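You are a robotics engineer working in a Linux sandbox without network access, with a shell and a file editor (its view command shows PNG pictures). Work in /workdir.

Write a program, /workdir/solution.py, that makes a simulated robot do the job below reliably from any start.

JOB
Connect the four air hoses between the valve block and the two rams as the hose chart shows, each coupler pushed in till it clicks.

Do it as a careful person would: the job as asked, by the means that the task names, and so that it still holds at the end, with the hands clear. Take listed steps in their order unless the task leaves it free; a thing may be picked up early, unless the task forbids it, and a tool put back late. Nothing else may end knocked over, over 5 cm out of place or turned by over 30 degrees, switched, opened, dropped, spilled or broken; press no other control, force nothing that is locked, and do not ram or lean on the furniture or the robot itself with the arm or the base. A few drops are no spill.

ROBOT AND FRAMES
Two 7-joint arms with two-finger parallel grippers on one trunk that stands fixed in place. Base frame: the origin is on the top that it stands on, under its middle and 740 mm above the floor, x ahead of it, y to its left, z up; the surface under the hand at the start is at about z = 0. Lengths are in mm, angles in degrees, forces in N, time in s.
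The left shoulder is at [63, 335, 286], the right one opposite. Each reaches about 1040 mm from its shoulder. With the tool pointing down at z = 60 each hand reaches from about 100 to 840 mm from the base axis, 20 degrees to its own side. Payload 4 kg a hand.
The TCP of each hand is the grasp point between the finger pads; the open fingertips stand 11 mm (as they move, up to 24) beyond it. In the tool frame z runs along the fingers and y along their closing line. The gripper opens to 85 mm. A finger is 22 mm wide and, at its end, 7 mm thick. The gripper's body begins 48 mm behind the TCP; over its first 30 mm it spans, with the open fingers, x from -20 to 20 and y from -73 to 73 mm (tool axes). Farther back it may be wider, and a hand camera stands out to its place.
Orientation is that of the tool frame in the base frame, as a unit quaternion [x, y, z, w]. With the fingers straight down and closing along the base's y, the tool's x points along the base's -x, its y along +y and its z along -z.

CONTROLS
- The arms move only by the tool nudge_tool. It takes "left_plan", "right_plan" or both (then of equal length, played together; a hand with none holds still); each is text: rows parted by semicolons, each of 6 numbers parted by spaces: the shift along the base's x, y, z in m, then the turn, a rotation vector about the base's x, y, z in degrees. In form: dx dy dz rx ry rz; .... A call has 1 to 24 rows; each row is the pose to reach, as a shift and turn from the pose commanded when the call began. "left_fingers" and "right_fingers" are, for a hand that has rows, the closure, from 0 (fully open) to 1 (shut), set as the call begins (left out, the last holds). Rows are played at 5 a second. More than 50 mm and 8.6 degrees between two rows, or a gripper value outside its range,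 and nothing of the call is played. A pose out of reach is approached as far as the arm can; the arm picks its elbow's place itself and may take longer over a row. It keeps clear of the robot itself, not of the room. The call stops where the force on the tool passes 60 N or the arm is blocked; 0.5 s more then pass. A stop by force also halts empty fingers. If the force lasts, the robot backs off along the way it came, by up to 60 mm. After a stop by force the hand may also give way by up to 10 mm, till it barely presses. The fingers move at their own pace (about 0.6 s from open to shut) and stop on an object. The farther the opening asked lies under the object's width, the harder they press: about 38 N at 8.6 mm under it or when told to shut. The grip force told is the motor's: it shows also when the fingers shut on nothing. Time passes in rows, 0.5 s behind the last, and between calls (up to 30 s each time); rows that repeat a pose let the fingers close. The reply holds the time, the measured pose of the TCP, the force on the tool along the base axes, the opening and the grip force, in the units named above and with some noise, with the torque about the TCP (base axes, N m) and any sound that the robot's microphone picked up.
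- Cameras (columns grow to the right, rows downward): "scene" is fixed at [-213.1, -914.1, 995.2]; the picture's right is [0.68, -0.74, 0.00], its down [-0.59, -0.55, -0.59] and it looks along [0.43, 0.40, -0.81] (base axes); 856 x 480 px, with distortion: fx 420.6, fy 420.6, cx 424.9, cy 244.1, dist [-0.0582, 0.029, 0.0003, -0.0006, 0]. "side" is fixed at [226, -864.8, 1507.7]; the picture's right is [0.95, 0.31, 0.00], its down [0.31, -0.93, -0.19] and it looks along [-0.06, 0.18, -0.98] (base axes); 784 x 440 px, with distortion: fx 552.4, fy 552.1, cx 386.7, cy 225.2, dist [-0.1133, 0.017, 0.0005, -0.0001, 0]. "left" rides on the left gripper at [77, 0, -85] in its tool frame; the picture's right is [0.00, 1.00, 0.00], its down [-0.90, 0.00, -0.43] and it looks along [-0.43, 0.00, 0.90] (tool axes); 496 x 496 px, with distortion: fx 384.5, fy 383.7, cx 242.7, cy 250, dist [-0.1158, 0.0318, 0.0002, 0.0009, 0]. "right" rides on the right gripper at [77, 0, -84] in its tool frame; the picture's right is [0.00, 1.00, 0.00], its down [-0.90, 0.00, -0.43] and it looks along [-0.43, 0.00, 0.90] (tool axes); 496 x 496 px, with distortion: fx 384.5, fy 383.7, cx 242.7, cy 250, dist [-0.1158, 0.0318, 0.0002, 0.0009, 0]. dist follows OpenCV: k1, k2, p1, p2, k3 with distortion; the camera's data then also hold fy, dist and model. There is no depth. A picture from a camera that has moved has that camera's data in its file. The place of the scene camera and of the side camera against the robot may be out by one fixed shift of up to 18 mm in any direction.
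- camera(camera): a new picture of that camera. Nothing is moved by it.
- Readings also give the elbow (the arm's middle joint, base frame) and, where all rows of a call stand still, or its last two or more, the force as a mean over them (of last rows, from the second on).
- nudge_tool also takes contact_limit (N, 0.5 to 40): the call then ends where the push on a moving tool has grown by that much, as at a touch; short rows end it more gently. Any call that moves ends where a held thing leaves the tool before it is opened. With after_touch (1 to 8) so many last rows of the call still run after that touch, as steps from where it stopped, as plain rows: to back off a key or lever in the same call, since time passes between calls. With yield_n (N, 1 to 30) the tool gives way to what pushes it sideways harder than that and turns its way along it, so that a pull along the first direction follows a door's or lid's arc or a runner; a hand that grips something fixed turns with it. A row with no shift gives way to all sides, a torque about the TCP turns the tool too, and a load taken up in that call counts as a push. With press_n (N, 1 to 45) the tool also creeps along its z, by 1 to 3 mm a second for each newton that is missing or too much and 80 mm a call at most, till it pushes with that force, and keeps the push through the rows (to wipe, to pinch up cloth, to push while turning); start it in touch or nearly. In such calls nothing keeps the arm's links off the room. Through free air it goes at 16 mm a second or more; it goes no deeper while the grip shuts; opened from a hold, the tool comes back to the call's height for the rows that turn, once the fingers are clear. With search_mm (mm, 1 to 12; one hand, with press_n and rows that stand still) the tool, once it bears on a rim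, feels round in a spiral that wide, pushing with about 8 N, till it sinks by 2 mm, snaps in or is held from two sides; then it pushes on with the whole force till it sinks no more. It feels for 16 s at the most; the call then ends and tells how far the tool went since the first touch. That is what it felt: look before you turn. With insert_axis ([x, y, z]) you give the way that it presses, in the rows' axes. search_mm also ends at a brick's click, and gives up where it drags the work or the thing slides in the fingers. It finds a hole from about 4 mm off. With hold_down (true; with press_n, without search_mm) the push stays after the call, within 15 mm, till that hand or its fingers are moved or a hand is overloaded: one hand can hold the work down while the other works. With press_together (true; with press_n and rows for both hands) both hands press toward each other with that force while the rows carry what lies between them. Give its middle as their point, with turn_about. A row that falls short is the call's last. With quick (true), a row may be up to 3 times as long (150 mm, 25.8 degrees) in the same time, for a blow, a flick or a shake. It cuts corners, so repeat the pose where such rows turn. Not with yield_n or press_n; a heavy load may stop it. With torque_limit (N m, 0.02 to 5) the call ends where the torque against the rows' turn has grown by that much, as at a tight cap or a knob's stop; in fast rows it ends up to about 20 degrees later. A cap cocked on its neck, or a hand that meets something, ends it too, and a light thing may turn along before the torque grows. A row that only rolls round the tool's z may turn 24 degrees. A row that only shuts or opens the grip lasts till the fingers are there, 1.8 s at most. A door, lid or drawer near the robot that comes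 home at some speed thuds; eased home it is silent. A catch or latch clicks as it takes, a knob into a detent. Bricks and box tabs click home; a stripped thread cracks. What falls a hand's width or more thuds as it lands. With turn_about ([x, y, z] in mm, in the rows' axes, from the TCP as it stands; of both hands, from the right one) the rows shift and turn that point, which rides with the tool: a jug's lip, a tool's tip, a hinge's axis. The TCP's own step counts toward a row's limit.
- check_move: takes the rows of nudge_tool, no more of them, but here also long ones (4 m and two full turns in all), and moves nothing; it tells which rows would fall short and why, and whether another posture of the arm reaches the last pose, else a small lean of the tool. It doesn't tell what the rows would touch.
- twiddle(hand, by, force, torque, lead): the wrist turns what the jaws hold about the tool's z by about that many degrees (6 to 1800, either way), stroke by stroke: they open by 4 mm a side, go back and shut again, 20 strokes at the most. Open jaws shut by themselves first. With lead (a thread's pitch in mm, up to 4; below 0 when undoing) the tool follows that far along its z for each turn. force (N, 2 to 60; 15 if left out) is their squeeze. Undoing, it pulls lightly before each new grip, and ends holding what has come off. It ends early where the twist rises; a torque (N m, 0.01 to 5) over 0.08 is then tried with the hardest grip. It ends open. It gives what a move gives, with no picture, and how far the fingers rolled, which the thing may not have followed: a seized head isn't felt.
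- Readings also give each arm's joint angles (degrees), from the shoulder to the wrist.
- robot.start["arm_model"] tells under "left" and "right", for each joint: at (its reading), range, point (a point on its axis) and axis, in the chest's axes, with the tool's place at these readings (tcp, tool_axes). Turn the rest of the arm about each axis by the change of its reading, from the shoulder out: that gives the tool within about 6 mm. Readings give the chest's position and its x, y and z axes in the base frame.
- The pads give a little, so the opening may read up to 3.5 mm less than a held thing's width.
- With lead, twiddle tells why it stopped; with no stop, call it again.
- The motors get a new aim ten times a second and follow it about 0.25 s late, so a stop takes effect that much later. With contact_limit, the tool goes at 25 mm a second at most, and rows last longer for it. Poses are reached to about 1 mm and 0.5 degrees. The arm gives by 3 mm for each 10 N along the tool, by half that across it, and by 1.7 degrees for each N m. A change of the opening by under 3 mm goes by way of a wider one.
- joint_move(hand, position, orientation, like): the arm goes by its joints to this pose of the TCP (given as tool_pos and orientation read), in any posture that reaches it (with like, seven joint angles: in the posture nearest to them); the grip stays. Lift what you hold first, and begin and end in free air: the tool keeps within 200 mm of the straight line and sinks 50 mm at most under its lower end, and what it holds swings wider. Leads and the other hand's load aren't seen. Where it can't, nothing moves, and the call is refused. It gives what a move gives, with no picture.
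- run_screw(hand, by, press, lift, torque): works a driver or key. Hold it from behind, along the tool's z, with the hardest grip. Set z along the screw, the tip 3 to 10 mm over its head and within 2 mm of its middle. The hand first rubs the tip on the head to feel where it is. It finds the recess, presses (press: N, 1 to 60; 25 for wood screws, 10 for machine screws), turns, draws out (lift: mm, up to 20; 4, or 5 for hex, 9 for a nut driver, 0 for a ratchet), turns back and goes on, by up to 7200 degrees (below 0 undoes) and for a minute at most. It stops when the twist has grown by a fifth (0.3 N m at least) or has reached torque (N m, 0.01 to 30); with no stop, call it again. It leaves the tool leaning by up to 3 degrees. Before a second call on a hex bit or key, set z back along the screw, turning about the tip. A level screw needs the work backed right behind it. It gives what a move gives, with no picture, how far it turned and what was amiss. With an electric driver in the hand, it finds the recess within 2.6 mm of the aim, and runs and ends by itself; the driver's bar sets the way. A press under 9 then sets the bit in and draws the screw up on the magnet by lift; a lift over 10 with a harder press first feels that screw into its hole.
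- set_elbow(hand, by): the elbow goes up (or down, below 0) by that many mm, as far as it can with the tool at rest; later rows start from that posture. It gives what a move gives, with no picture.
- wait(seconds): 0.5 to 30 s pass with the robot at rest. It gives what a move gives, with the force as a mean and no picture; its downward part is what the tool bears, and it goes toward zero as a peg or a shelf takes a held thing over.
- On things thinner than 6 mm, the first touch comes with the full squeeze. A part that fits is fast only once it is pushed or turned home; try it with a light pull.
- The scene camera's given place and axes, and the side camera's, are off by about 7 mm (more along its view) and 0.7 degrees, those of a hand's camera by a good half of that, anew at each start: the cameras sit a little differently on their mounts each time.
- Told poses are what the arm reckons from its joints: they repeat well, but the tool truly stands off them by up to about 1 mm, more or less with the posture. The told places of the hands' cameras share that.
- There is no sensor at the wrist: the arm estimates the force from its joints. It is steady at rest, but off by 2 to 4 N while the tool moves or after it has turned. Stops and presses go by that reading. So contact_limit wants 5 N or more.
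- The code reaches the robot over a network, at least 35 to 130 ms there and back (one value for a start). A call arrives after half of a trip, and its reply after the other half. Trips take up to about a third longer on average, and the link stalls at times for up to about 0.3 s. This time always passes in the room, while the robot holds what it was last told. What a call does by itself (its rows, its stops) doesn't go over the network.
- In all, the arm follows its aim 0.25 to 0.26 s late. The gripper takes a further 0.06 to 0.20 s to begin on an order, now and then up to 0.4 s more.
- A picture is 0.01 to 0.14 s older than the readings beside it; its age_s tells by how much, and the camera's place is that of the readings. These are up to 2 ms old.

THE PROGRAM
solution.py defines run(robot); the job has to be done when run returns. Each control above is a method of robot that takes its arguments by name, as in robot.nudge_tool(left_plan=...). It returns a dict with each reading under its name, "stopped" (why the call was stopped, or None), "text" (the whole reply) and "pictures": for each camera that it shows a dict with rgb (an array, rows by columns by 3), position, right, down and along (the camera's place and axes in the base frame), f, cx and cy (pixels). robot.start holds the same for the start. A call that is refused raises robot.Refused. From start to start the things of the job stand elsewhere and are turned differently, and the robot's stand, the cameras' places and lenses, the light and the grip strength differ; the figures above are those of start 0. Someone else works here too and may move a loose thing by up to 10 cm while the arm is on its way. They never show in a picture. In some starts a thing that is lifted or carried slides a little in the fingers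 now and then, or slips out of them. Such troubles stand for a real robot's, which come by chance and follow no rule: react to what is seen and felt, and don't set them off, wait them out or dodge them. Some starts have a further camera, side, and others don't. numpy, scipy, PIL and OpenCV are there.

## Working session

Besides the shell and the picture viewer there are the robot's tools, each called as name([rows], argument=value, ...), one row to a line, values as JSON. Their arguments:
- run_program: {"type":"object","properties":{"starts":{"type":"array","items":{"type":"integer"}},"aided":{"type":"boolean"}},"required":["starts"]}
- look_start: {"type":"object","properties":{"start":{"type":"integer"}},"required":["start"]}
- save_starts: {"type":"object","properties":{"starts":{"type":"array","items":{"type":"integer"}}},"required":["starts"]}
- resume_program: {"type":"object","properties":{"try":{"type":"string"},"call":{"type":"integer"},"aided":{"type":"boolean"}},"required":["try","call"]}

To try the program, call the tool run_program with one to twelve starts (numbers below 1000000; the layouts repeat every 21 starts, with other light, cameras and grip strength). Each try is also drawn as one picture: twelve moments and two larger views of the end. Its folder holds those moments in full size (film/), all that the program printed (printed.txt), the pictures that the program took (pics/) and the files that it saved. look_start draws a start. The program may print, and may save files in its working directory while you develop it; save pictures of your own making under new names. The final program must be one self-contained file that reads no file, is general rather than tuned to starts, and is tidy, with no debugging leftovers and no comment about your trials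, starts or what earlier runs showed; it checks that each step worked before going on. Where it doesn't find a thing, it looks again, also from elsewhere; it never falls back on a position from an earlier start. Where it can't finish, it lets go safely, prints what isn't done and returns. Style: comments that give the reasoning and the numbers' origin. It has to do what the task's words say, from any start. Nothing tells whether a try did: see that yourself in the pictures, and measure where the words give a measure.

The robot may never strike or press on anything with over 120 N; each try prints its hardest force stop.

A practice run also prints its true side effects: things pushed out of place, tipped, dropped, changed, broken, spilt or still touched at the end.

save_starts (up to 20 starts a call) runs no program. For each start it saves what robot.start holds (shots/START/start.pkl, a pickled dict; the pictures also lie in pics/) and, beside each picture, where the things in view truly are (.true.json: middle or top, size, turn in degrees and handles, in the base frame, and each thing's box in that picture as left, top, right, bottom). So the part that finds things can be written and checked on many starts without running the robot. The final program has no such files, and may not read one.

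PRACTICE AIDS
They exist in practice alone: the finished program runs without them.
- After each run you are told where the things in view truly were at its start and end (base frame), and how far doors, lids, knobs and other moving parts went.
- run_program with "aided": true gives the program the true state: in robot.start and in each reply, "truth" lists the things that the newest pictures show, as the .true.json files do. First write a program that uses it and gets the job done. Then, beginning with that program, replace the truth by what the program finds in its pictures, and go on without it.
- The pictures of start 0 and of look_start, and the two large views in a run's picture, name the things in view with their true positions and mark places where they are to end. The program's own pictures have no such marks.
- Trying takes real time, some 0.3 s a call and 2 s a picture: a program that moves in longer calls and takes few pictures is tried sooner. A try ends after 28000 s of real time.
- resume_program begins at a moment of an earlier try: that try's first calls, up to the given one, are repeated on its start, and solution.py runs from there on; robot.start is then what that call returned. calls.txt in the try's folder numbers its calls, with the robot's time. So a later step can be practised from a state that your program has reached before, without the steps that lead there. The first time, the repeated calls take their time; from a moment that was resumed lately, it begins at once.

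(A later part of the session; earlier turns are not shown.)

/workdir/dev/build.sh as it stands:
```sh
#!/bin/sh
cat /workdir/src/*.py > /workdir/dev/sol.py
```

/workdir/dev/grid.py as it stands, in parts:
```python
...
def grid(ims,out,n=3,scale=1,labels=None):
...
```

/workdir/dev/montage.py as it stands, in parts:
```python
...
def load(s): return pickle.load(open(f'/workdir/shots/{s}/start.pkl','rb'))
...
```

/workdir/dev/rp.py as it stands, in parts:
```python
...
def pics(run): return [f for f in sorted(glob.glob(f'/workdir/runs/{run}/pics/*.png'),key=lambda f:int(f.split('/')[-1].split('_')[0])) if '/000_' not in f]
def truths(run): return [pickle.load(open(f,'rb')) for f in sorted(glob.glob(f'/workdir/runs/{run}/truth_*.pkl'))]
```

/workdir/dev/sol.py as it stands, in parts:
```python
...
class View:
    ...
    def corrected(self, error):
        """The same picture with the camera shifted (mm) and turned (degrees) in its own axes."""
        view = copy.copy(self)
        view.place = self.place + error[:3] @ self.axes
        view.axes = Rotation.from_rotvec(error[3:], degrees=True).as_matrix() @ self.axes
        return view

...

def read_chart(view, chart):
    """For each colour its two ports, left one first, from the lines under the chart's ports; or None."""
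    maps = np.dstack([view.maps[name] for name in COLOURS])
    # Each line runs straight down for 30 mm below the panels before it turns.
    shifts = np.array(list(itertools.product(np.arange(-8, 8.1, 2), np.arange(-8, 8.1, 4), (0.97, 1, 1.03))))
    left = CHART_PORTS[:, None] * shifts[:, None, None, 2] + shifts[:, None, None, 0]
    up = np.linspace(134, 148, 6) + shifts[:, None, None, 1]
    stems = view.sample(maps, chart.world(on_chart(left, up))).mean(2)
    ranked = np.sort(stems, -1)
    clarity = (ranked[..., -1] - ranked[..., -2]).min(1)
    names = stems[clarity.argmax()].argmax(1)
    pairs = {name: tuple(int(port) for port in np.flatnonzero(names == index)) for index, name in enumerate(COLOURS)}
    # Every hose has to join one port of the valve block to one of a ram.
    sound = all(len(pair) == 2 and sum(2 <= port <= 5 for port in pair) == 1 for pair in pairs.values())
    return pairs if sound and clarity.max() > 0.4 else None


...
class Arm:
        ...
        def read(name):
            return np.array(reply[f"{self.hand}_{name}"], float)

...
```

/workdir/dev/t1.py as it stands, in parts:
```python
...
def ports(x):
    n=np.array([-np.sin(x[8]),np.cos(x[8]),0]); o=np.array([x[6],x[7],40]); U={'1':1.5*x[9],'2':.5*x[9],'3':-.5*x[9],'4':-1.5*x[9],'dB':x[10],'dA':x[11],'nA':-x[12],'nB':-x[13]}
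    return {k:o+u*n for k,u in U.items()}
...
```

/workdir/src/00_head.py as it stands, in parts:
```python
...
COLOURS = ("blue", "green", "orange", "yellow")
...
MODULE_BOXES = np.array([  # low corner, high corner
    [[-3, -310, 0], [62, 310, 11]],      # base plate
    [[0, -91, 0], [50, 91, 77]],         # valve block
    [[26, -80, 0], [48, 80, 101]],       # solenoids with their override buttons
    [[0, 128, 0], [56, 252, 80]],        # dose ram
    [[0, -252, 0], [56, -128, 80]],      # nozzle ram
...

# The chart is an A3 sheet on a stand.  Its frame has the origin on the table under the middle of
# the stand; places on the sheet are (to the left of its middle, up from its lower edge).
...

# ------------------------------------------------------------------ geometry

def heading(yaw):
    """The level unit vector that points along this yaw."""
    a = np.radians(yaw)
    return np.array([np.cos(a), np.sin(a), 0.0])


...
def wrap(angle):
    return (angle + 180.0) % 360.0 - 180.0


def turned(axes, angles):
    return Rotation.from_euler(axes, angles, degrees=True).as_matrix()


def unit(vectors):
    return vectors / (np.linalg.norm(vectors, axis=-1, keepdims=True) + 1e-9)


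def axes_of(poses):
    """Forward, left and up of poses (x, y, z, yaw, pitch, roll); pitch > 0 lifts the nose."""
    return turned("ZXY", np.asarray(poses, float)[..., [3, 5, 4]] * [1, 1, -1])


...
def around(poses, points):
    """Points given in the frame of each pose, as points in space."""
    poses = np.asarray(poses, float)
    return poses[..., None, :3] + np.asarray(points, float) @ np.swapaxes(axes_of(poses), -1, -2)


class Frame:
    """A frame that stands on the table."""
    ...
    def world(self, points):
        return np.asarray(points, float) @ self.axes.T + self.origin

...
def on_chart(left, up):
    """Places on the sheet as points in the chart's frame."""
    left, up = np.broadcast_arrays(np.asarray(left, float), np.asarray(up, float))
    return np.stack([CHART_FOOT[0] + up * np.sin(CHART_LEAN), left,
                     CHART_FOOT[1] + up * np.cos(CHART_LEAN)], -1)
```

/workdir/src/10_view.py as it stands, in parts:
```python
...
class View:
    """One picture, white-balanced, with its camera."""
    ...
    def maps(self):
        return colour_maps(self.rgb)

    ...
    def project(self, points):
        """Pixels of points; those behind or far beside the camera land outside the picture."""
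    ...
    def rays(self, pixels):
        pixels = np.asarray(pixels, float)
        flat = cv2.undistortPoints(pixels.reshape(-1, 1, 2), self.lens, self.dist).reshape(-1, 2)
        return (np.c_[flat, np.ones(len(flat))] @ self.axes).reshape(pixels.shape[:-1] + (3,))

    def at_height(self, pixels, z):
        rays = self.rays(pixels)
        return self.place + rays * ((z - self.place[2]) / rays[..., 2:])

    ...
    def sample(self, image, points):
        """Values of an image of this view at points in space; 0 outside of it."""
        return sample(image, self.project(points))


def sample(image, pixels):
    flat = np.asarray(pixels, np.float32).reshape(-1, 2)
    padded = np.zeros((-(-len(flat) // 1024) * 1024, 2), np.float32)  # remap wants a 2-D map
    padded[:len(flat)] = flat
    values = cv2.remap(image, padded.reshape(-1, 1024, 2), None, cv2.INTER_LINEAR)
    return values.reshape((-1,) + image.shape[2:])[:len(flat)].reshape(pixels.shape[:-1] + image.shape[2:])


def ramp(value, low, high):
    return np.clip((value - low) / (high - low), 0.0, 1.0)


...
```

View /workdir/view/a.png

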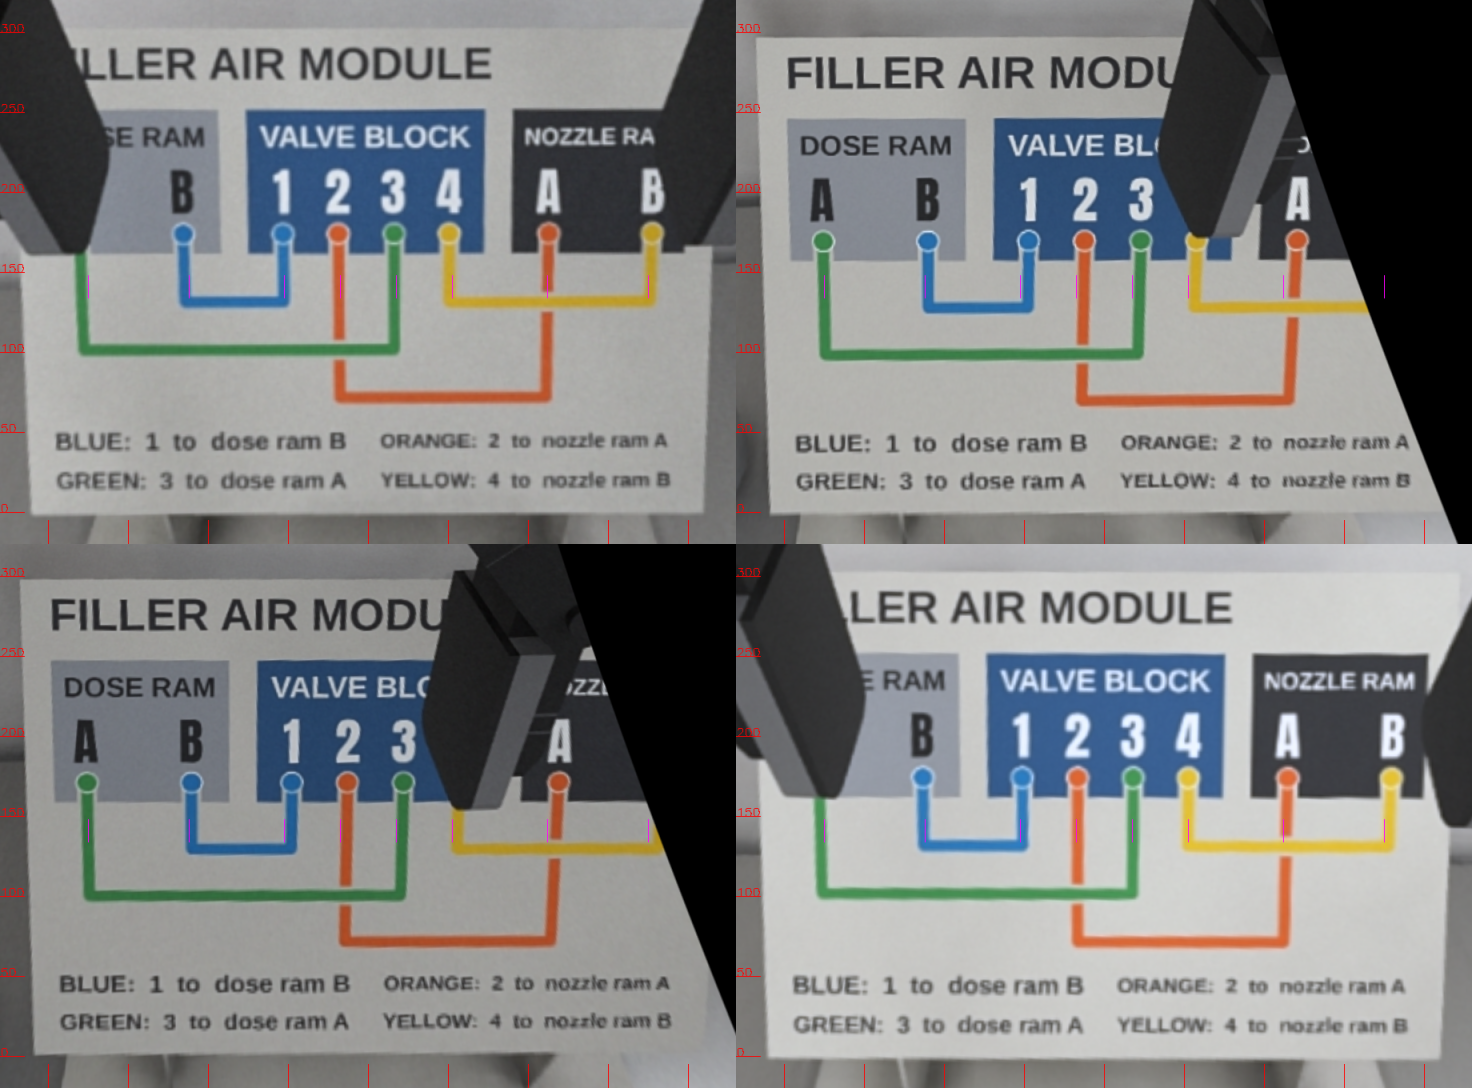

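```bash
cd /workdir; cat > src/20_find.py <<'EOF'
# ------------------------------------------------------------------ the module, roughly

def tones(rgb):
    """Lightness and blueness, the two things that tell the module's painted parts apart."""
    logs = np.log(np.asarray(rgb, np.float32) + 20)
    return np.stack([logs.mean(-1), 1.5 * (logs[..., 2] - logs[..., 0])], -1)


@functools.cache
def module_pattern():
    """Points, outward normals and tones of the module and of the table before it."""
    # Rough colours will do: they are only compared by correlation.
    blue, black, grey, steel = (35, 80, 135), (38, 38, 42), (135, 138, 145), (120, 118, 115)
    front, top = (-1, 0, 0), (0, 0, 1)
    block, caps = np.linspace(-84, 84, 10), np.array([137, 158, 222, 243])
    solenoids = [-72, -52, -32, -12, 18, 38, 58, 74]
    patches = [([0], block, [18, 30, 50, 70], front, blue), ([4, 22], block, [77], top, blue),
               ([26], solenoids, [88], front, black), ([36], solenoids, [99], top, black),
               ([0], -caps, [18, 40, 70], front, black), ([6, 28, 48], -caps, [79], top, black),
               ([0], caps, [18, 70], front, grey), ([6, 48], caps, [79], top, grey),
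               ([-20, -45], np.linspace(-260, 260, 18), [0], top, steel),
               ([8, 28, 50], [-300, -275, 275, 300], [11], top, steel)]
    rows = [(point, normal, colour) for xs, ys, zs, normal, colour in patches
            for point in itertools.product(xs, ys, zs)]
    points, normals, colours = (np.array(column, float) for column in zip(*rows))
    return points, normals, tones(colours)


def match_module(view, image, stands):
    """Correlation between the module, set down at each (x, y, yaw), and an image of tones and visibility."""
    points, normals, wanted = module_pattern()
    axes = turned("z", stands[:, 2:])
    placed = np.einsum("kij,nj->kni", axes, points)
    placed[..., :2] += stands[:, None, :2]
    facing = np.clip(np.einsum("kij,nj,kni->kn", axes, normals, unit(view.place - placed)), 0, 1)
    seen = view.sample(image, placed)
    weight = (facing * seen[..., 2])[..., None]
    total = weight.sum(1, keepdims=True) + 1e-6
    a, b = (v - (v * weight).sum(1, keepdims=True) / total for v in (seen[..., :2], wanted[None]))
    together, spread_a, spread_b = ((weight * v).sum((1, 2)) for v in (a * b, a * a, b * b))
    # A match that is mostly hidden, or much paler than the paint, is no evidence.
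    shown = ramp(total[:, 0, 0] / (facing.sum(1) + 1e-6), 0.3, 0.8)
    return shown * together / np.sqrt(np.maximum(spread_a, 0.4 * spread_b) * spread_b + 1e-6)


def find_module(view, hidden, near=np.zeros(3), within=1300.0):
    """The correlation and the frame of the module's best match in a picture.

    The search starts from every blue spot, as if it were the valve block.
    """
    usable = (~hidden).astype(np.float32)
    pixels = np.argwhere(ndimage.binary_opening(view.maps["blue"] * usable > 0.3, np.ones((2, 2))))[:, ::-1]
    spots = np.unique(np.round(view.at_height(pixels, 60.0)[:, :2] / 25), axis=0) * 25
    spots = spots[np.linalg.norm(spots - near[:2], axis=1) < within]
    if not len(spots):
        return 0.0, None
    stands = np.array([[*spot, yaw] for yaw in range(0, 360, 12) for spot in spots])
    pixel_size = np.linalg.norm(np.r_[np.median(spots, 0), 0] - view.place) / view.lens[0, 0]
    offsets = np.array(list(itertools.product((-1, 0, 1), repeat=3)))
    for blur, step, keep in ((9, 10, 40), (6, 6, 12), (4, 3, 4), (3, 1.5, 2), (3, 0.7, 1)):
        image = np.dstack([cv2.GaussianBlur(tones(view.rgb), (0, 0), blur / pixel_size), usable])
        scores = np.concatenate([match_module(view, image, part)
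                                 for part in np.array_split(stands, len(stands) // 1000 + 1)])
        stands = stands[np.argsort(-scores)[:keep]]
        for _ in range(3):
            tries = stands[:, None] + offsets * [step, step, step * 0.4]
            scores = match_module(view, image, tries.reshape(-1, 3)).reshape(len(stands), -1)
            stands = tries[np.arange(len(stands)), scores.argmax(1)]
    return float(scores.max()), Frame(*stands[0])


def module_guesses(view):
    """The three best matches in a picture: the chart's drawing and blue boards match somewhat too."""
    guesses, hidden = [], np.zeros(view.rgb.shape[:2], bool)
    for _ in range(3):
        score, module = find_module(view, hidden)
        if score < 0.5:
            break
        guesses.append((score, module))
        hidden |= module_silhouette(view, module)
    return guesses


def silhouette(view, corners):
    """Mask of the pixels that the hull of these corners covers."""
    mask = np.zeros(view.rgb.shape[:2], np.uint8)
    if ((corners - view.place) @ view.axes[2] > 0).all():
        cv2.fillConvexPoly(mask, cv2.convexHull(np.round(view.project(corners)).astype(np.int32)), 1)
    return mask.astype(bool)


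def module_silhouette(view, module):
    return np.any([silhouette(view, module.world(list(itertools.product(*box.T)))) for box in MODULE_BOXES[1:]], 0)


def open_fingers(view):
    """Mask of the pixels that the open fingers cover in a hand camera's picture."""
    rows, columns = np.indices(view.rgb.shape[:2])
    return (rows > 285) & (np.abs(columns - view.lens[0, 2]) > 118) | (rows > 478)


EOF
python3 - <<'EOF'
p='/workdir/src/30_ports.py'; s=open(p).read()
s=s[:s.index('def read_chart')]+'''def read_chart(view, module):
    """For each colour its two ports, the left one first, or None if the chart is not shown whole.

    The chart draws the ports in a row as they are on the module, and each hose as a line from one
    to another, so the order of the lines' eight ends is the order of the ports.
    """
    left, up = np.meshgrid(np.arange(330, -331, -1.0), np.arange(0, 300, 1.0))
    sheet = module.world(on_chart(left, up))
    ends = []
    for colour in COLOURS:
        paint = view.sample(view.maps[colour], sheet) > 0.4
        panel = ndimage.binary_dilation(ndimage.binary_opening(paint, np.ones((13, 13))), iterations=4)
        # The stretch that runs along the sheet; the lines are 6 mm wide and 60 mm long or more.
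        run = ndimage.binary_opening(paint & ~panel, np.ones((2, 25)))
        pieces, count = ndimage.label(ndimage.binary_dilation(run, np.ones((5, 15))))
        if count == 0:
            return None
        longest = left[run & (pieces == np.bincount(pieces[run]).argmax())]
        ends += [(longest.max() - 3, colour), (longest.min() + 3, colour)]
    ends.sort(reverse=True)
    places = np.array([place for place, _ in ends])
    if np.abs(np.polyval(np.polyfit(CHART_PORTS, places, 1), CHART_PORTS) - places).max() > 10:
        return None
    pairs = {colour: tuple(port for port, end in enumerate(ends) if end[1] == colour) for colour in COLOURS}
    # Every hose has to join one port of the valve block to one of a ram.
    return pairs if all(sum(2 <= port <= 5 for port in pair) == 1 for pair in pairs.values()) else None


'''
open(p,'w').write(s)
p='/workdir/src/00_head.py'; s=open(p).read()
a=s.index('# The chart is an A3'); b=s.index('# ------------------------------------------------------------------ geometry')
s=s[:a]+'''# The chart is an A3 sheet that leans back on a stand behind the module: its lean, the rough place of
# its lower edge (x, z), and how far left of its middle it draws the ports.
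CHART_LEAN, CHART_FOOT = np.radians(30.0), (95.0, 106.0)
CHART_PORTS = np.array([172.0, 110.0, 51.0, 17.0, -17.0, -51.0, -110.0, -172.0])


'''+s[b:]
s=s.replace("Places on the sheet as points in the chart's frame.","Places on the chart's sheet as points in the module's frame.")
open(p,'w').write(s)
p='/workdir/src/10_view.py'; s=open(p).read()
s=s.replace('''        flat = cv2.undistortPoints(pixels.reshape(-1, 1, 2), self.lens, self.dist).reshape(-1, 2)
''','''        if pixels.size == 0:
            return np.zeros((0, 3))
        flat = cv2.undistortPoints(pixels.reshape(-1, 1, 2), self.lens, self.dist).reshape(-1, 2)
''')
s=s.replace('''        rays = self.rays(pixels)
        return self.place + rays * ((z - self.place[2]) / rays[..., 2:])''','''        """Where the pixels' rays come down to a height; far away if they do not."""
        rays = self.rays(pixels)
        return self.place + rays * ((z - self.place[2]) / np.minimum(rays[..., 2:], -1e-3))''')
open(p,'w').write(s)
EOF
sh dev/build.sh; cat > dev/t3.py <<'EOF'
import sys,time,pickle; sys.path.insert(0,'/workdir/dev')
from sol import *; from montage import load; from rp import *
fr=pickle.load(open('/workdir/dev/frames.pkl','rb'))
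for s,m in ((0,(319.3,-549.3,0)),(6,(340,367.6,135)),(13,(340,368,135)),(20,(319.5,-500,0))):
    v=View(pic(pics(f'011_start{s}')[0])); sc,f=find_module(v,open_fingers(v),np.array(m),150); print(s,read_chart(v,Frame(*m)),round(sc,2),f.origin,f.yaw)
for s in range(26):
    d=load(s); out=f"{s:2d}"
    for cam in ('scene','side'):
        v=View(d['pictures'][cam]); t0=time.time()
        out+=' | '+' '.join(f"{'*' if np.linalg.norm(m.origin[:2]-fr[s%21][:2])<70 and abs(wrap(m.yaw-fr[s%21][2]))<10 else ''}{sc:.2f}" for sc,m in module_guesses(v))+f' ({time.time()-t0:.1f}s)'
    print(out)
EOF
python3 dev/t3.py
```

```text
0 None 0.8 [ 315. -548.    0.] -0.9200000000000002
6 None 0.83 [347.5 368.5   0. ] 134.79999999999998
13 None 0.73 [338.3 366.3   0. ] 134.79999999999998
20 None 0.78 [ 322.3 -495.8    0. ] 357.59999999999997
 0 | *0.83 0.72 0.64 (3.5s) | *0.80 0.75 0.62 (2.1s)
 1 | 0.69 *0.67 (1.7s) | *0.81 0.71 0.60 (2.9s)
 2 | *0.77 0.69 0.64 (3.1s) | 0.70 *0.78 0.62 (2.7s)
 3 | *0.87 0.66 0.73 (2.9s) | *0.88 0.66 0.63 (2.0s)
 4 | *0.83 0.80 0.68 (4.0s) | 0.70 *0.83 0.56 (1.9s)
 5 | *0.74 0.72 0.68 (3.3s) | 0.70 *0.85 0.60 (1.8s)
 6 | *0.87 0.53 0.57 (2.2s) | *0.86 0.67 (1.9s)
 7 | *0.78 0.70 0.73 (2.2s) | 0.71 *0.81 0.61 (3.6s)
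 8 | *0.81 0.71 0.69 (2.6s) | 0.73 0.65 *0.77 (3.0s)
 9 | *0.83 0.73 0.67 (3.4s) | *0.88 0.69 0.64 (2.5s)
10 | *0.81 0.67 0.67 (4.6s) | *0.81 0.63 0.61 (3.6s)
11 | *0.82 0.72 0.67 (3.8s) | *0.83 0.61 0.61 (2.5s)
12 | *0.81 0.62 0.64 (3.5s) | *0.84 0.64 0.53 (2.0s)
13 | *0.84 0.70 0.60 (3.9s) | 0.78 *0.79 (2.0s)
14 | *0.79 0.78 0.61 (2.4s) | *0.79 0.62 0.60 (3.2s)
15 | *0.87 0.63 0.61 (3.1s) | *0.86 0.75 0.61 (2.6s)
16 | *0.79 0.72 0.66 (2.9s) | 0.73 *0.79 0.60 (2.8s)
17 | *0.83 0.70 0.61 (2.3s) | *0.79 0.68 0.55 (2.0s)
18 | *0.84 0.69 0.74 (3.3s) | *0.85 0.70 0.62 (2.4s)
19 | *0.82 0.61 0.72 (3.0s) | *0.83 0.65 0.52 (1.8s)
20 | *0.85 0.71 0.64 (3.2s) | *0.84 0.67 0.60 (2.4s)
21 | *0.82 0.72 0.63 (2.7s) | *0.84 0.68 (1.6s)
22 | *0.87 0.72 0.62 (2.8s) | *0.84 0.65 0.53 (2.2s)
23 | *0.73 0.65 0.55 (2.6s) | 0.71 *0.75 0.54 (1.8s)
24 | *0.86 0.62 0.62 (2.9s) | *0.82 0.62 0.60 (2.5s)
25 | *0.82 0.72 0.68 (3.4s) | *0.80 0.58 0.66 (2.8s)
```

```bash
cd /workdir; cat > dev/t7.py <<'EOF'
import sys; sys.path.insert(0,'/workdir/dev')
from sol import *; from rp import *; from grid import grid
ims=[]
for s,m in ((0,(319.3,-549.3,0)),(6,(340,367.6,135)),(13,(340,368,135)),(20,(319.5,-500,0))):
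    v=View(pic(pics(f'011_start{s}')[0]))
    l,u=np.meshgrid(np.arange(330,-331,-1.),np.arange(300,0,-1.))
    P=Frame(*m).world(on_chart(l,u))
    ims.append(v.sample(v.rgb,P).clip(0,255).astype(np.uint8)[:,:,::-1].copy())
    M=[v.sample(v.maps[c],P) for c in COLOURS]
    ims.append((np.dstack([M[0],M[1]+M[3],M[2]+M[3]])*255).clip(0,255).astype(np.uint8))
grid(ims,'/workdir/view/a.png',2,0.8)
EOF
python3 dev/t7.py
```

```text
(no output)
```

View /workdir/view/a.png

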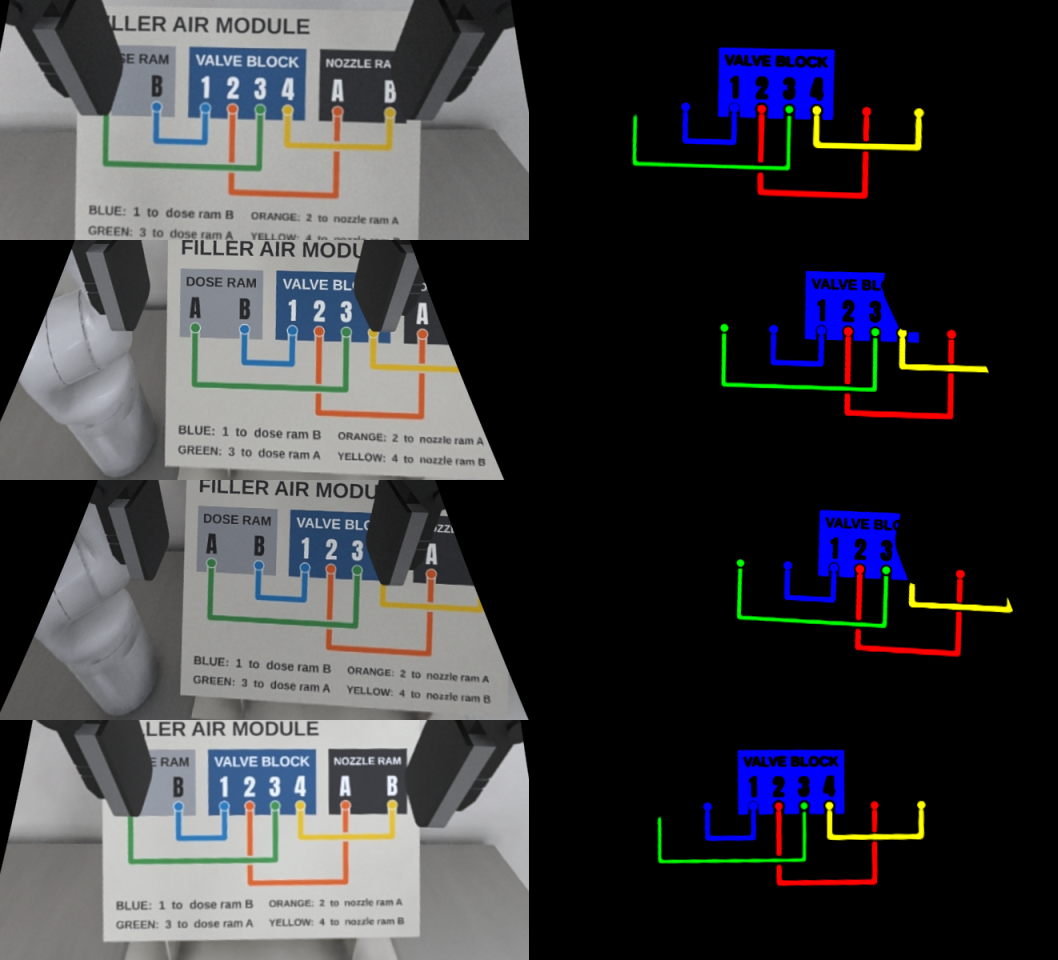

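```bash
cd /workdir; python3 - <<'EOF'
p='/workdir/src/30_ports.py'; s=open(p).read()
a=s.index('        paint = view.sample'); b=s.index('    ends.sort')
s=s[:a]+'''        # Of all that is painted in this colour, the line's level stretch is the lowest long thing.
        level = ndimage.binary_opening(view.sample(view.maps[colour], sheet) > 0.4, np.ones((1, 25)))
        pieces = [columns for _, columns in ndimage.find_objects(ndimage.label(level)[0])
                  if columns.stop - columns.start > 40]
        if not pieces:
            return None
        ends += [(left[0, pieces[0]].max() - 3, colour), (left[0, pieces[0]].min() + 3, colour)]
'''+s[b:]
open(p,'w').write(s)
EOF
cat > src/35_couplers.py <<'EOF'
# ------------------------------------------------------------------ couplers

# A coupler, measured in close pictures, as (place along its axis, radius) from the point where it
# is gripped, the middle of its coloured sleeve.  Seated, its collar lies on the port.
SLEEVE = ((-15, 5), (-9, 8), (10, 8))
COLLAR = ((10, 8), (19, 8))
NIPPLE = ((19, 3.5), (30, 3.5), (32, 2))
RADIUS, SEATED, TIP = 8.0, 19.0, 32.0


def grid_of(*ticks):
    return np.array(list(itertools.product(*ticks)), float)


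def coupler_score(view, colour, poses):
    """How well a picture shows a coupler at each pose: the weakest of its marks counts most."""
    own, brass = view.maps[colour], view.maps["yellow"]  # brass has nearly the yellow plastic's hue

    def seen(image, along, across):
        values = view.sample(image, around(poses, grid_of(along, across, [0])))
        return values.reshape(len(poses), len(along), len(across))

    marks = np.array([
        seen(own, (-7, -2, 3, 8), (-5.5, 0, 5.5)).mean((1, 2)),                     # the sleeve
        1 - seen(own, (-7, 0, 7), (-12, 12)).mean((1, 2)),                          # nothing beside it
        1 - seen(own, (-19, -23), (-8, 8)).mean((1, 2)),                            # a neck behind it
        seen(own, (-19, -26, -33, -40, -47), (-5, -2.5, 0, 2.5, 5)).max(2).mean(1),  # the hose goes on
        ramp(seen(brass, (13, 16, 23, 27), (-2.5, 0, 2.5)).mean((1, 2)), 0, 0.7),   # brass before it
        1 - seen(own, (37, 43, 49), (-2, 2)).mean((1, 2))])                         # and then nothing
    return (marks.min(0) + 2 * marks.mean(0)) / 3


def spot_couplers(view, colour, height=RADIUS):
    """(score, pose) of the couplers of a colour in a picture, taken to lie level at this height."""
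    own = view.maps[colour]
    scale = view.lens[0, 0] / (view.place[2] - height)
    # Blurred by 4 mm a hose keeps 0.62 of its colour and a sleeve 0.95; boards survive far more blur.
    thick, broad = (cv2.GaussianBlur(own, (0, 0), blur * scale) for blur in (4, 14))
    patches, count = ndimage.label((thick > 0.74) & (broad < 0.7))
    found = []
    for pixel in ndimage.center_of_mass(patches > 0, patches, range(1, count + 1)):
        poses = grid_of((-6, -3, 0, 3, 6), (-6, -3, 0, 3, 6), [0], range(0, 360, 12), [0], [0])
        poses[:, :3] += view.at_height(np.array([pixel[::-1]]), height)
        best = poses[coupler_score(view, colour, poses).argmax()]
        poses = best + grid_of(np.arange(-3, 4), np.arange(-3, 4), [0], np.arange(-9, 10, 3), [0], [0])
        scores = coupler_score(view, colour, poses)
        if scores.max() > 0.7:
            found.append((float(scores.max()), poses[scores > scores.max() - 0.01].mean(0)))
    return found


def coverage(view, pose, profile, pixels, softness):
    """How much of each pixel a turned part of a coupler covers."""
    angles = np.radians(np.arange(0, 360, 20))
    rims = [(along, radius * np.cos(a), radius * np.sin(a)) for along, radius in profile for a in angles]
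    outline = view.project(around(pose, rims))
    hull = outline[cv2.convexHull(outline.astype(np.float32), returnPoints=False)[:, 0]]
    normals = unit((np.roll(hull, -1, 0) - hull)[:, ::-1] * [1, -1])
    outside = (pixels @ normals.T - (hull * normals).sum(1)).max(1)
    return ramp(-outside, -softness, softness)


def fit_coupler(views, colour, guess, spreads):
    """The coupler's pose that best explains the pictures, and the mean misfit (0 to 1) that is left.

    spreads tell how well x, y, z, yaw and pitch of the guess are known.
    """
    window = grid_of(np.arange(-16, 38, 0.7), np.arange(-12.6, 12.7, 0.7), [0])

    def misfits(x, samples, softness):
        pose, parts = np.r_[x, 0], []
        for view, pixels, own, brass in samples:
            sleeve, collar, nipple = (coverage(view, pose, part, pixels, softness) for part in (SLEEVE, COLLAR, NIPPLE))
            metal = np.maximum(collar, nipple)
            if (view.place - pose[:3]) @ axes_of(pose)[:, 0] > COLLAR[0][0]:  # seen from the front
                sleeve = sleeve * (1 - metal)
            # Brass mirrors dark things too, so its outline counts for less than the plastic's.
            parts += [(sleeve - own) * (1 - metal * brass), 0.4 * (np.maximum(sleeve, metal) - np.maximum(own, brass))]
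        return np.concatenate(parts)

    x = np.array(guess[:5], float)
    for softness in (5.0, 1.5):
        samples = []
        for view in views:
            pixels = view.project(around(np.r_[x, 0], window))
            samples.append((view, pixels, *(sample(cv2.GaussianBlur(view.maps[name], (0, 0), softness / 2), pixels)
                                            for name in (colour, "yellow"))))
        x = least_squares(lambda x: np.r_[misfits(x, samples, softness), (x - guess[:5]) / spreads], x,
                          jac=lambda x: approx_fprime(x, lambda x: np.r_[misfits(x, samples, softness), (x - guess[:5]) / spreads], 0.1),
                          x_scale=[1, 1, 1, 3, 3], max_nfev=15, ftol=1e-4).x
    return np.r_[x, 0], float(np.abs(misfits(x, samples, softness)).mean() * 2)


EOF
sed -i 's/^from scipy.optimize import.*/from scipy.optimize import approx_fprime, least_squares/' src/00_head.py
sh dev/build.sh; cat > dev/t8.py <<'EOF'
import sys,time; sys.path.insert(0,'/workdir/dev')
from sol import *; from rp import *; from grid import grid
np.set_printoptions(precision=1,suppress=True,linewidth=200)
for s,m,e in ((0,(319.3,-549.3,0),[0.3,5.6,-0.5,-0.1,0.3,-0.4]),(6,(340,367.6,135),[3.2,0.2,7.6,0.1,0,-0.1]),(13,(340,368,135),[-0.8,1.4,-0.4,0.1,0.2,0.1]),(20,(319.5,-500,0),[2.1,3.6,-3.3,-0.3,0.5,0])):
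    P=pics(f'011_start{s}'); T=[t for tt in truths(f'011_start{s}') for t in tt if 'coupler' in t['name']]
    print(s,read_chart(View(pic(P[0])),Frame(*m)))
    for k,f in enumerate(P[1:]):
        v=View(pic(f)).corrected(np.array(e,float)); out=[]; t0=time.time()
        for c in COLOURS:
            for sc,p in spot_couplers(v,c):
                cen=p[:3]+8.5*heading(p[3]); t=min([t for t in T if t['name'].startswith(c)],key=lambda t:np.linalg.norm(cen-t['centre']))
                d=(cen-t['centre'])@axes_of(p); o=f"{c[0]}{sc:.2f}({d[0]:.0f},{d[1]:.0f},{wrap(p[3]-t['yaw']-90):.0f})"
                if k<5 and np.linalg.norm(d)<20:
                    q,mis=fit_coupler([v],c,p,[5,5,0.2,10,0.5]); d=(q[:3]+8.5*heading(q[3])-t['centre'])@axes_of(p); o+=f"->({d[0]:.1f},{d[1]:.1f},{wrap(q[3]-t['yaw']-90):.0f}|{mis:.2f})"
                out.append(o)
        print('  ',k,' '.join(out),f'{time.time()-t0:.1f}s')
EOF
python3 dev/t8.py
```

```text
0 {'blue': (1, 2), 'green': (0, 4), 'orange': (3, 6), 'yellow': (5, 7)}
   0 o1.00(-2,1,-1)->(0.4,0.8,-1|0.08) 0.5s
   1 o0.95(6,1,-3)->(0.9,0.6,-1|0.05) 0.5s
   2 b0.72(224,121,13) o1.00(-1,1,-0)->(0.6,0.4,-1|0.05) y0.70(14,-1,174)->(12.6,0.5,177|0.08) 0.9s
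   3 o0.91(2,1,-1)->(0.3,0.9,-1|0.07) 0.7s
   4 b0.93(5,0,-14)->(-0.2,0.3,-15|0.06) y1.00(2,0,0)->(-0.3,0.4,1|0.05) 0.7s
   5 b0.99(3,1,-17) b0.99(3,-0,-0) y1.00(-2,-1,-1) 0.3s
   6 b1.00(-2,-0,-14) g0.97(-0,1,1) o1.00(-0,0,-1) y0.89(-11,-2,-7) y1.00(1,0,1) 0.5s
   7 g0.90(2,-0,3) o1.00(2,0,1) o0.86(4,-1,-8) 0.2s
6 {'blue': (1, 2), 'green': (0, 4), 'orange': (3, 6), 'yellow': (5, 7)}
   0 g1.00(-1,-1,-0)->(-0.7,0.0,1|0.08) o1.00(-1,1,-2)->(-0.9,1.1,-2|0.06) 0.6s
   1 o0.91(6,2,-1)->(-0.2,0.9,-1|0.04) 0.5s
   2 b0.73(116,-245,-158) g0.90(-3,-1,-5)->(-1.2,-1.1,-4|0.10) o1.00(-1,1,-1)->(-0.5,0.9,-1|0.04) 0.8s
   3 o0.82(2,1,-1)->(-0.8,0.7,-2|0.06) 0.5s
   4  0.2s
   5 b1.00(-1,0,-1) y1.00(-0,-0,-1) 0.4s
   6 b1.00(1,1,1) b0.99(2,0,-0) g0.89(-2,-1,-2) o1.00(-0,0,-2) y1.00(-1,0,1) 0.3s
   7 g0.92(1,-0,-2) g0.92(2,-1,-1) o1.00(1,1,1) o1.00(3,0,-0) y0.78(18,-0,-178) 0.4s
13 {'blue': (1, 2), 'green': (0, 4), 'orange': (3, 6), 'yellow': (5, 7)}
   0 b1.00(3,0,1)->(0.5,-0.1,1|0.03) o1.00(-0,-1,-2)->(-1.2,-0.3,-2|0.08) y0.98(8,2,-4)->(5.0,1.7,-4|0.10) 1.2s
   1 b1.00(-6,0,-1)->(0.4,-0.0,1|0.05) o0.81(1,-1,-8)->(0.0,-0.5,-1|0.08) 0.7s
   2 b1.00(3,0,0)->(0.6,-0.2,1|0.03) o1.00(-0,-0,-2)->(-1.2,-0.3,-1|0.05) 0.8s
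   3 b0.90(2,3,6)->(-0.5,3.2,12|0.14) o1.00(0,-1,-2)->(-1.1,-0.0,-1|0.07) y1.00(-2,-1,-4)->(0.4,0.6,1|0.05) 1.2s
   4 o1.00(-8,-1,0)->(-0.7,-0.3,-1|0.05) y1.00(-3,2,5)->(-2.6,1.8,6|0.12) 0.6s
   5 b1.00(-3,-0,3) o0.95(-2,-2,-2) y1.00(-2,-1,-0) y1.00(1,2,2) 0.4s
   6 b1.00(1,-1,4) b1.00(3,1,0) g0.95(-4,-2,1) o1.00(-1,-2,-2) y1.00(-1,2,1) 0.4s
   7 b1.00(-3,1,-2) g0.88(2,2,-0) o1.00(2,1,1) 0.3s
20 {'blue': (1, 2), 'green': (0, 4), 'orange': (3, 6), 'yellow': (5, 7)}
   0 b1.00(-4,0,1)->(-1.0,0.3,3|0.06) o1.00(-2,0,-1)->(0.2,0.4,-1|0.04) 0.7s
   1 o1.00(5,-0,-0)->(-0.2,-0.3,-1|0.04) 0.4s
   2 o1.00(-3,0,-0)->(0.5,-0.1,-1|0.02) 0.6s
   3 b1.00(-5,0,0)->(-0.4,0.2,3|0.05) 0.7s
   4 b0.86(4,2,1)->(-0.9,0.7,2|0.05) 0.4s
   5 b1.00(0,-0,-1) b0.90(4,2,4) y1.00(-0,-0,-2) y0.97(-3,0,5) 0.3s
   6 b1.00(-1,0,2) g0.91(0,0,-1) o1.00(-2,0,-1) y1.00(-1,-0,2) 0.3s
   7 g0.94(-1,0,0) o0.91(1,-0,1) o0.99(3,-0,-1) 0.3s
```

```bash
cd /workdir; cat > dev/t9.py <<'EOF'
import sys,time; sys.path.insert(0,'/workdir/dev')
from sol import *; from rp import *; from grid import grid
np.set_printoptions(precision=2,suppress=True,linewidth=200)
ims=[]
for s,m,e in ((0,(319.3,-549.3,0),[0.3,5.6,-0.5,-0.1,0.3,-0.4]),(6,(340,367.6,135),[3.2,0.2,7.6,0.1,0,-0.1]),(13,(340,368,135),[-0.8,1.4,-0.4,0.1,0.2,0.1]),(20,(319.5,-500,0),[2.1,3.6,-3.3,-0.3,0.5,0])):
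    P=pics(f'011_start{s}'); n=0
    for k,f in enumerate(P[1:]):
        v=View(pic(f)).corrected(np.array(e,float))
        for c in ('yellow','green'):
            for sc,p in spot_couplers(v,c):
                if sc<0.85 or n>=6: continue
                n+=1
                a,b=np.meshgrid(np.arange(-35,45,0.33),np.arange(-14,14,0.33)); pts=around(p,np.c_[a.ravel(),b.ravel(),0*a.ravel()]).reshape(a.shape+(3,))
                rgb=v.sample(v.rgb,pts); h,sa,va=cv2.split(cv2.cvtColor(rgb/255,cv2.COLOR_RGB2HSV))
                g=lambda x:np.dstack([x]*3)
                ims.append(np.vstack([rgb[:,:,::-1],g((h-20)*6),g((sa-0.3)*360),g(v.sample(v.maps[c],pts)*255)]).clip(0,255).astype(np.uint8))
                S=(abs(a)<6)&(abs(b)<5); B=(a>13)&(a<17)&(abs(b)<5)
                print(s,k,c,'sleeve',np.array([np.median(x[S]) for x in (h,sa,va)]),'brass',np.array([np.median(x[B]) for x in (h,sa,va)]))
grid(ims,'/workdir/view/a.png',7,1)
EOF
python3 dev/t9.py
```

```text
0 4 yellow sleeve [45.32  0.75  0.78] brass [44.73  0.69  0.77]
0 5 yellow sleeve [45.53  0.77  0.74] brass [42.64  0.6   0.58]
0 6 yellow sleeve [44.85  0.77  0.59] brass [45.24  0.77  0.68]
0 6 yellow sleeve [45.41  0.8   0.64] brass [40.66  0.57  0.42]
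0 6 green sleeve [130.89   0.52   0.41] brass [42.24  0.55  0.46]
0 7 green sleeve [130.74   0.49   0.49] brass [41.67  0.53  0.58]
6 0 green sleeve [133.28   0.51   0.61] brass [42.31  0.54  0.63]
6 2 green sleeve [132.55   0.51   0.54] brass [40.49  0.55  0.45]
6 5 yellow sleeve [45.48  0.79  0.75] brass [41.65  0.57  0.51]
6 6 yellow sleeve [45.71  0.79  0.74] brass [42.12  0.59  0.51]
6 6 green sleeve [131.76   0.51   0.46] brass [42.33  0.55  0.5 ]
6 7 green sleeve [130.94   0.49   0.5 ] brass [41.89  0.53  0.58]
13 0 yellow sleeve [45.49  0.74  0.83] brass [41.5   0.52  0.36]
13 3 yellow sleeve [46.05  0.79  0.81] brass [41.85  0.56  0.61]
13 4 yellow sleeve [45.16  0.77  0.74] brass [44.97  0.77  0.73]
13 5 yellow sleeve [45.53  0.79  0.75] brass [41.9   0.58  0.56]
13 5 yellow sleeve [45.07  0.74  0.81] brass [44.57  0.66  0.78]
13 6 yellow sleeve [45.7   0.81  0.68] brass [41.69  0.6   0.48]
20 5 yellow sleeve [45.81  0.78  0.79] brass [42.09  0.55  0.59]
20 5 yellow sleeve [44.58  0.67  0.78] brass [44.67  0.62  0.8 ]
20 6 yellow sleeve [45.66  0.79  0.76] brass [41.9   0.56  0.52]
20 6 green sleeve [131.08   0.51   0.5 ] brass [42.05  0.58  0.55]
20 7 green sleeve [131.48   0.5    0.6 ] brass [42.53  0.55  0.63]
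```

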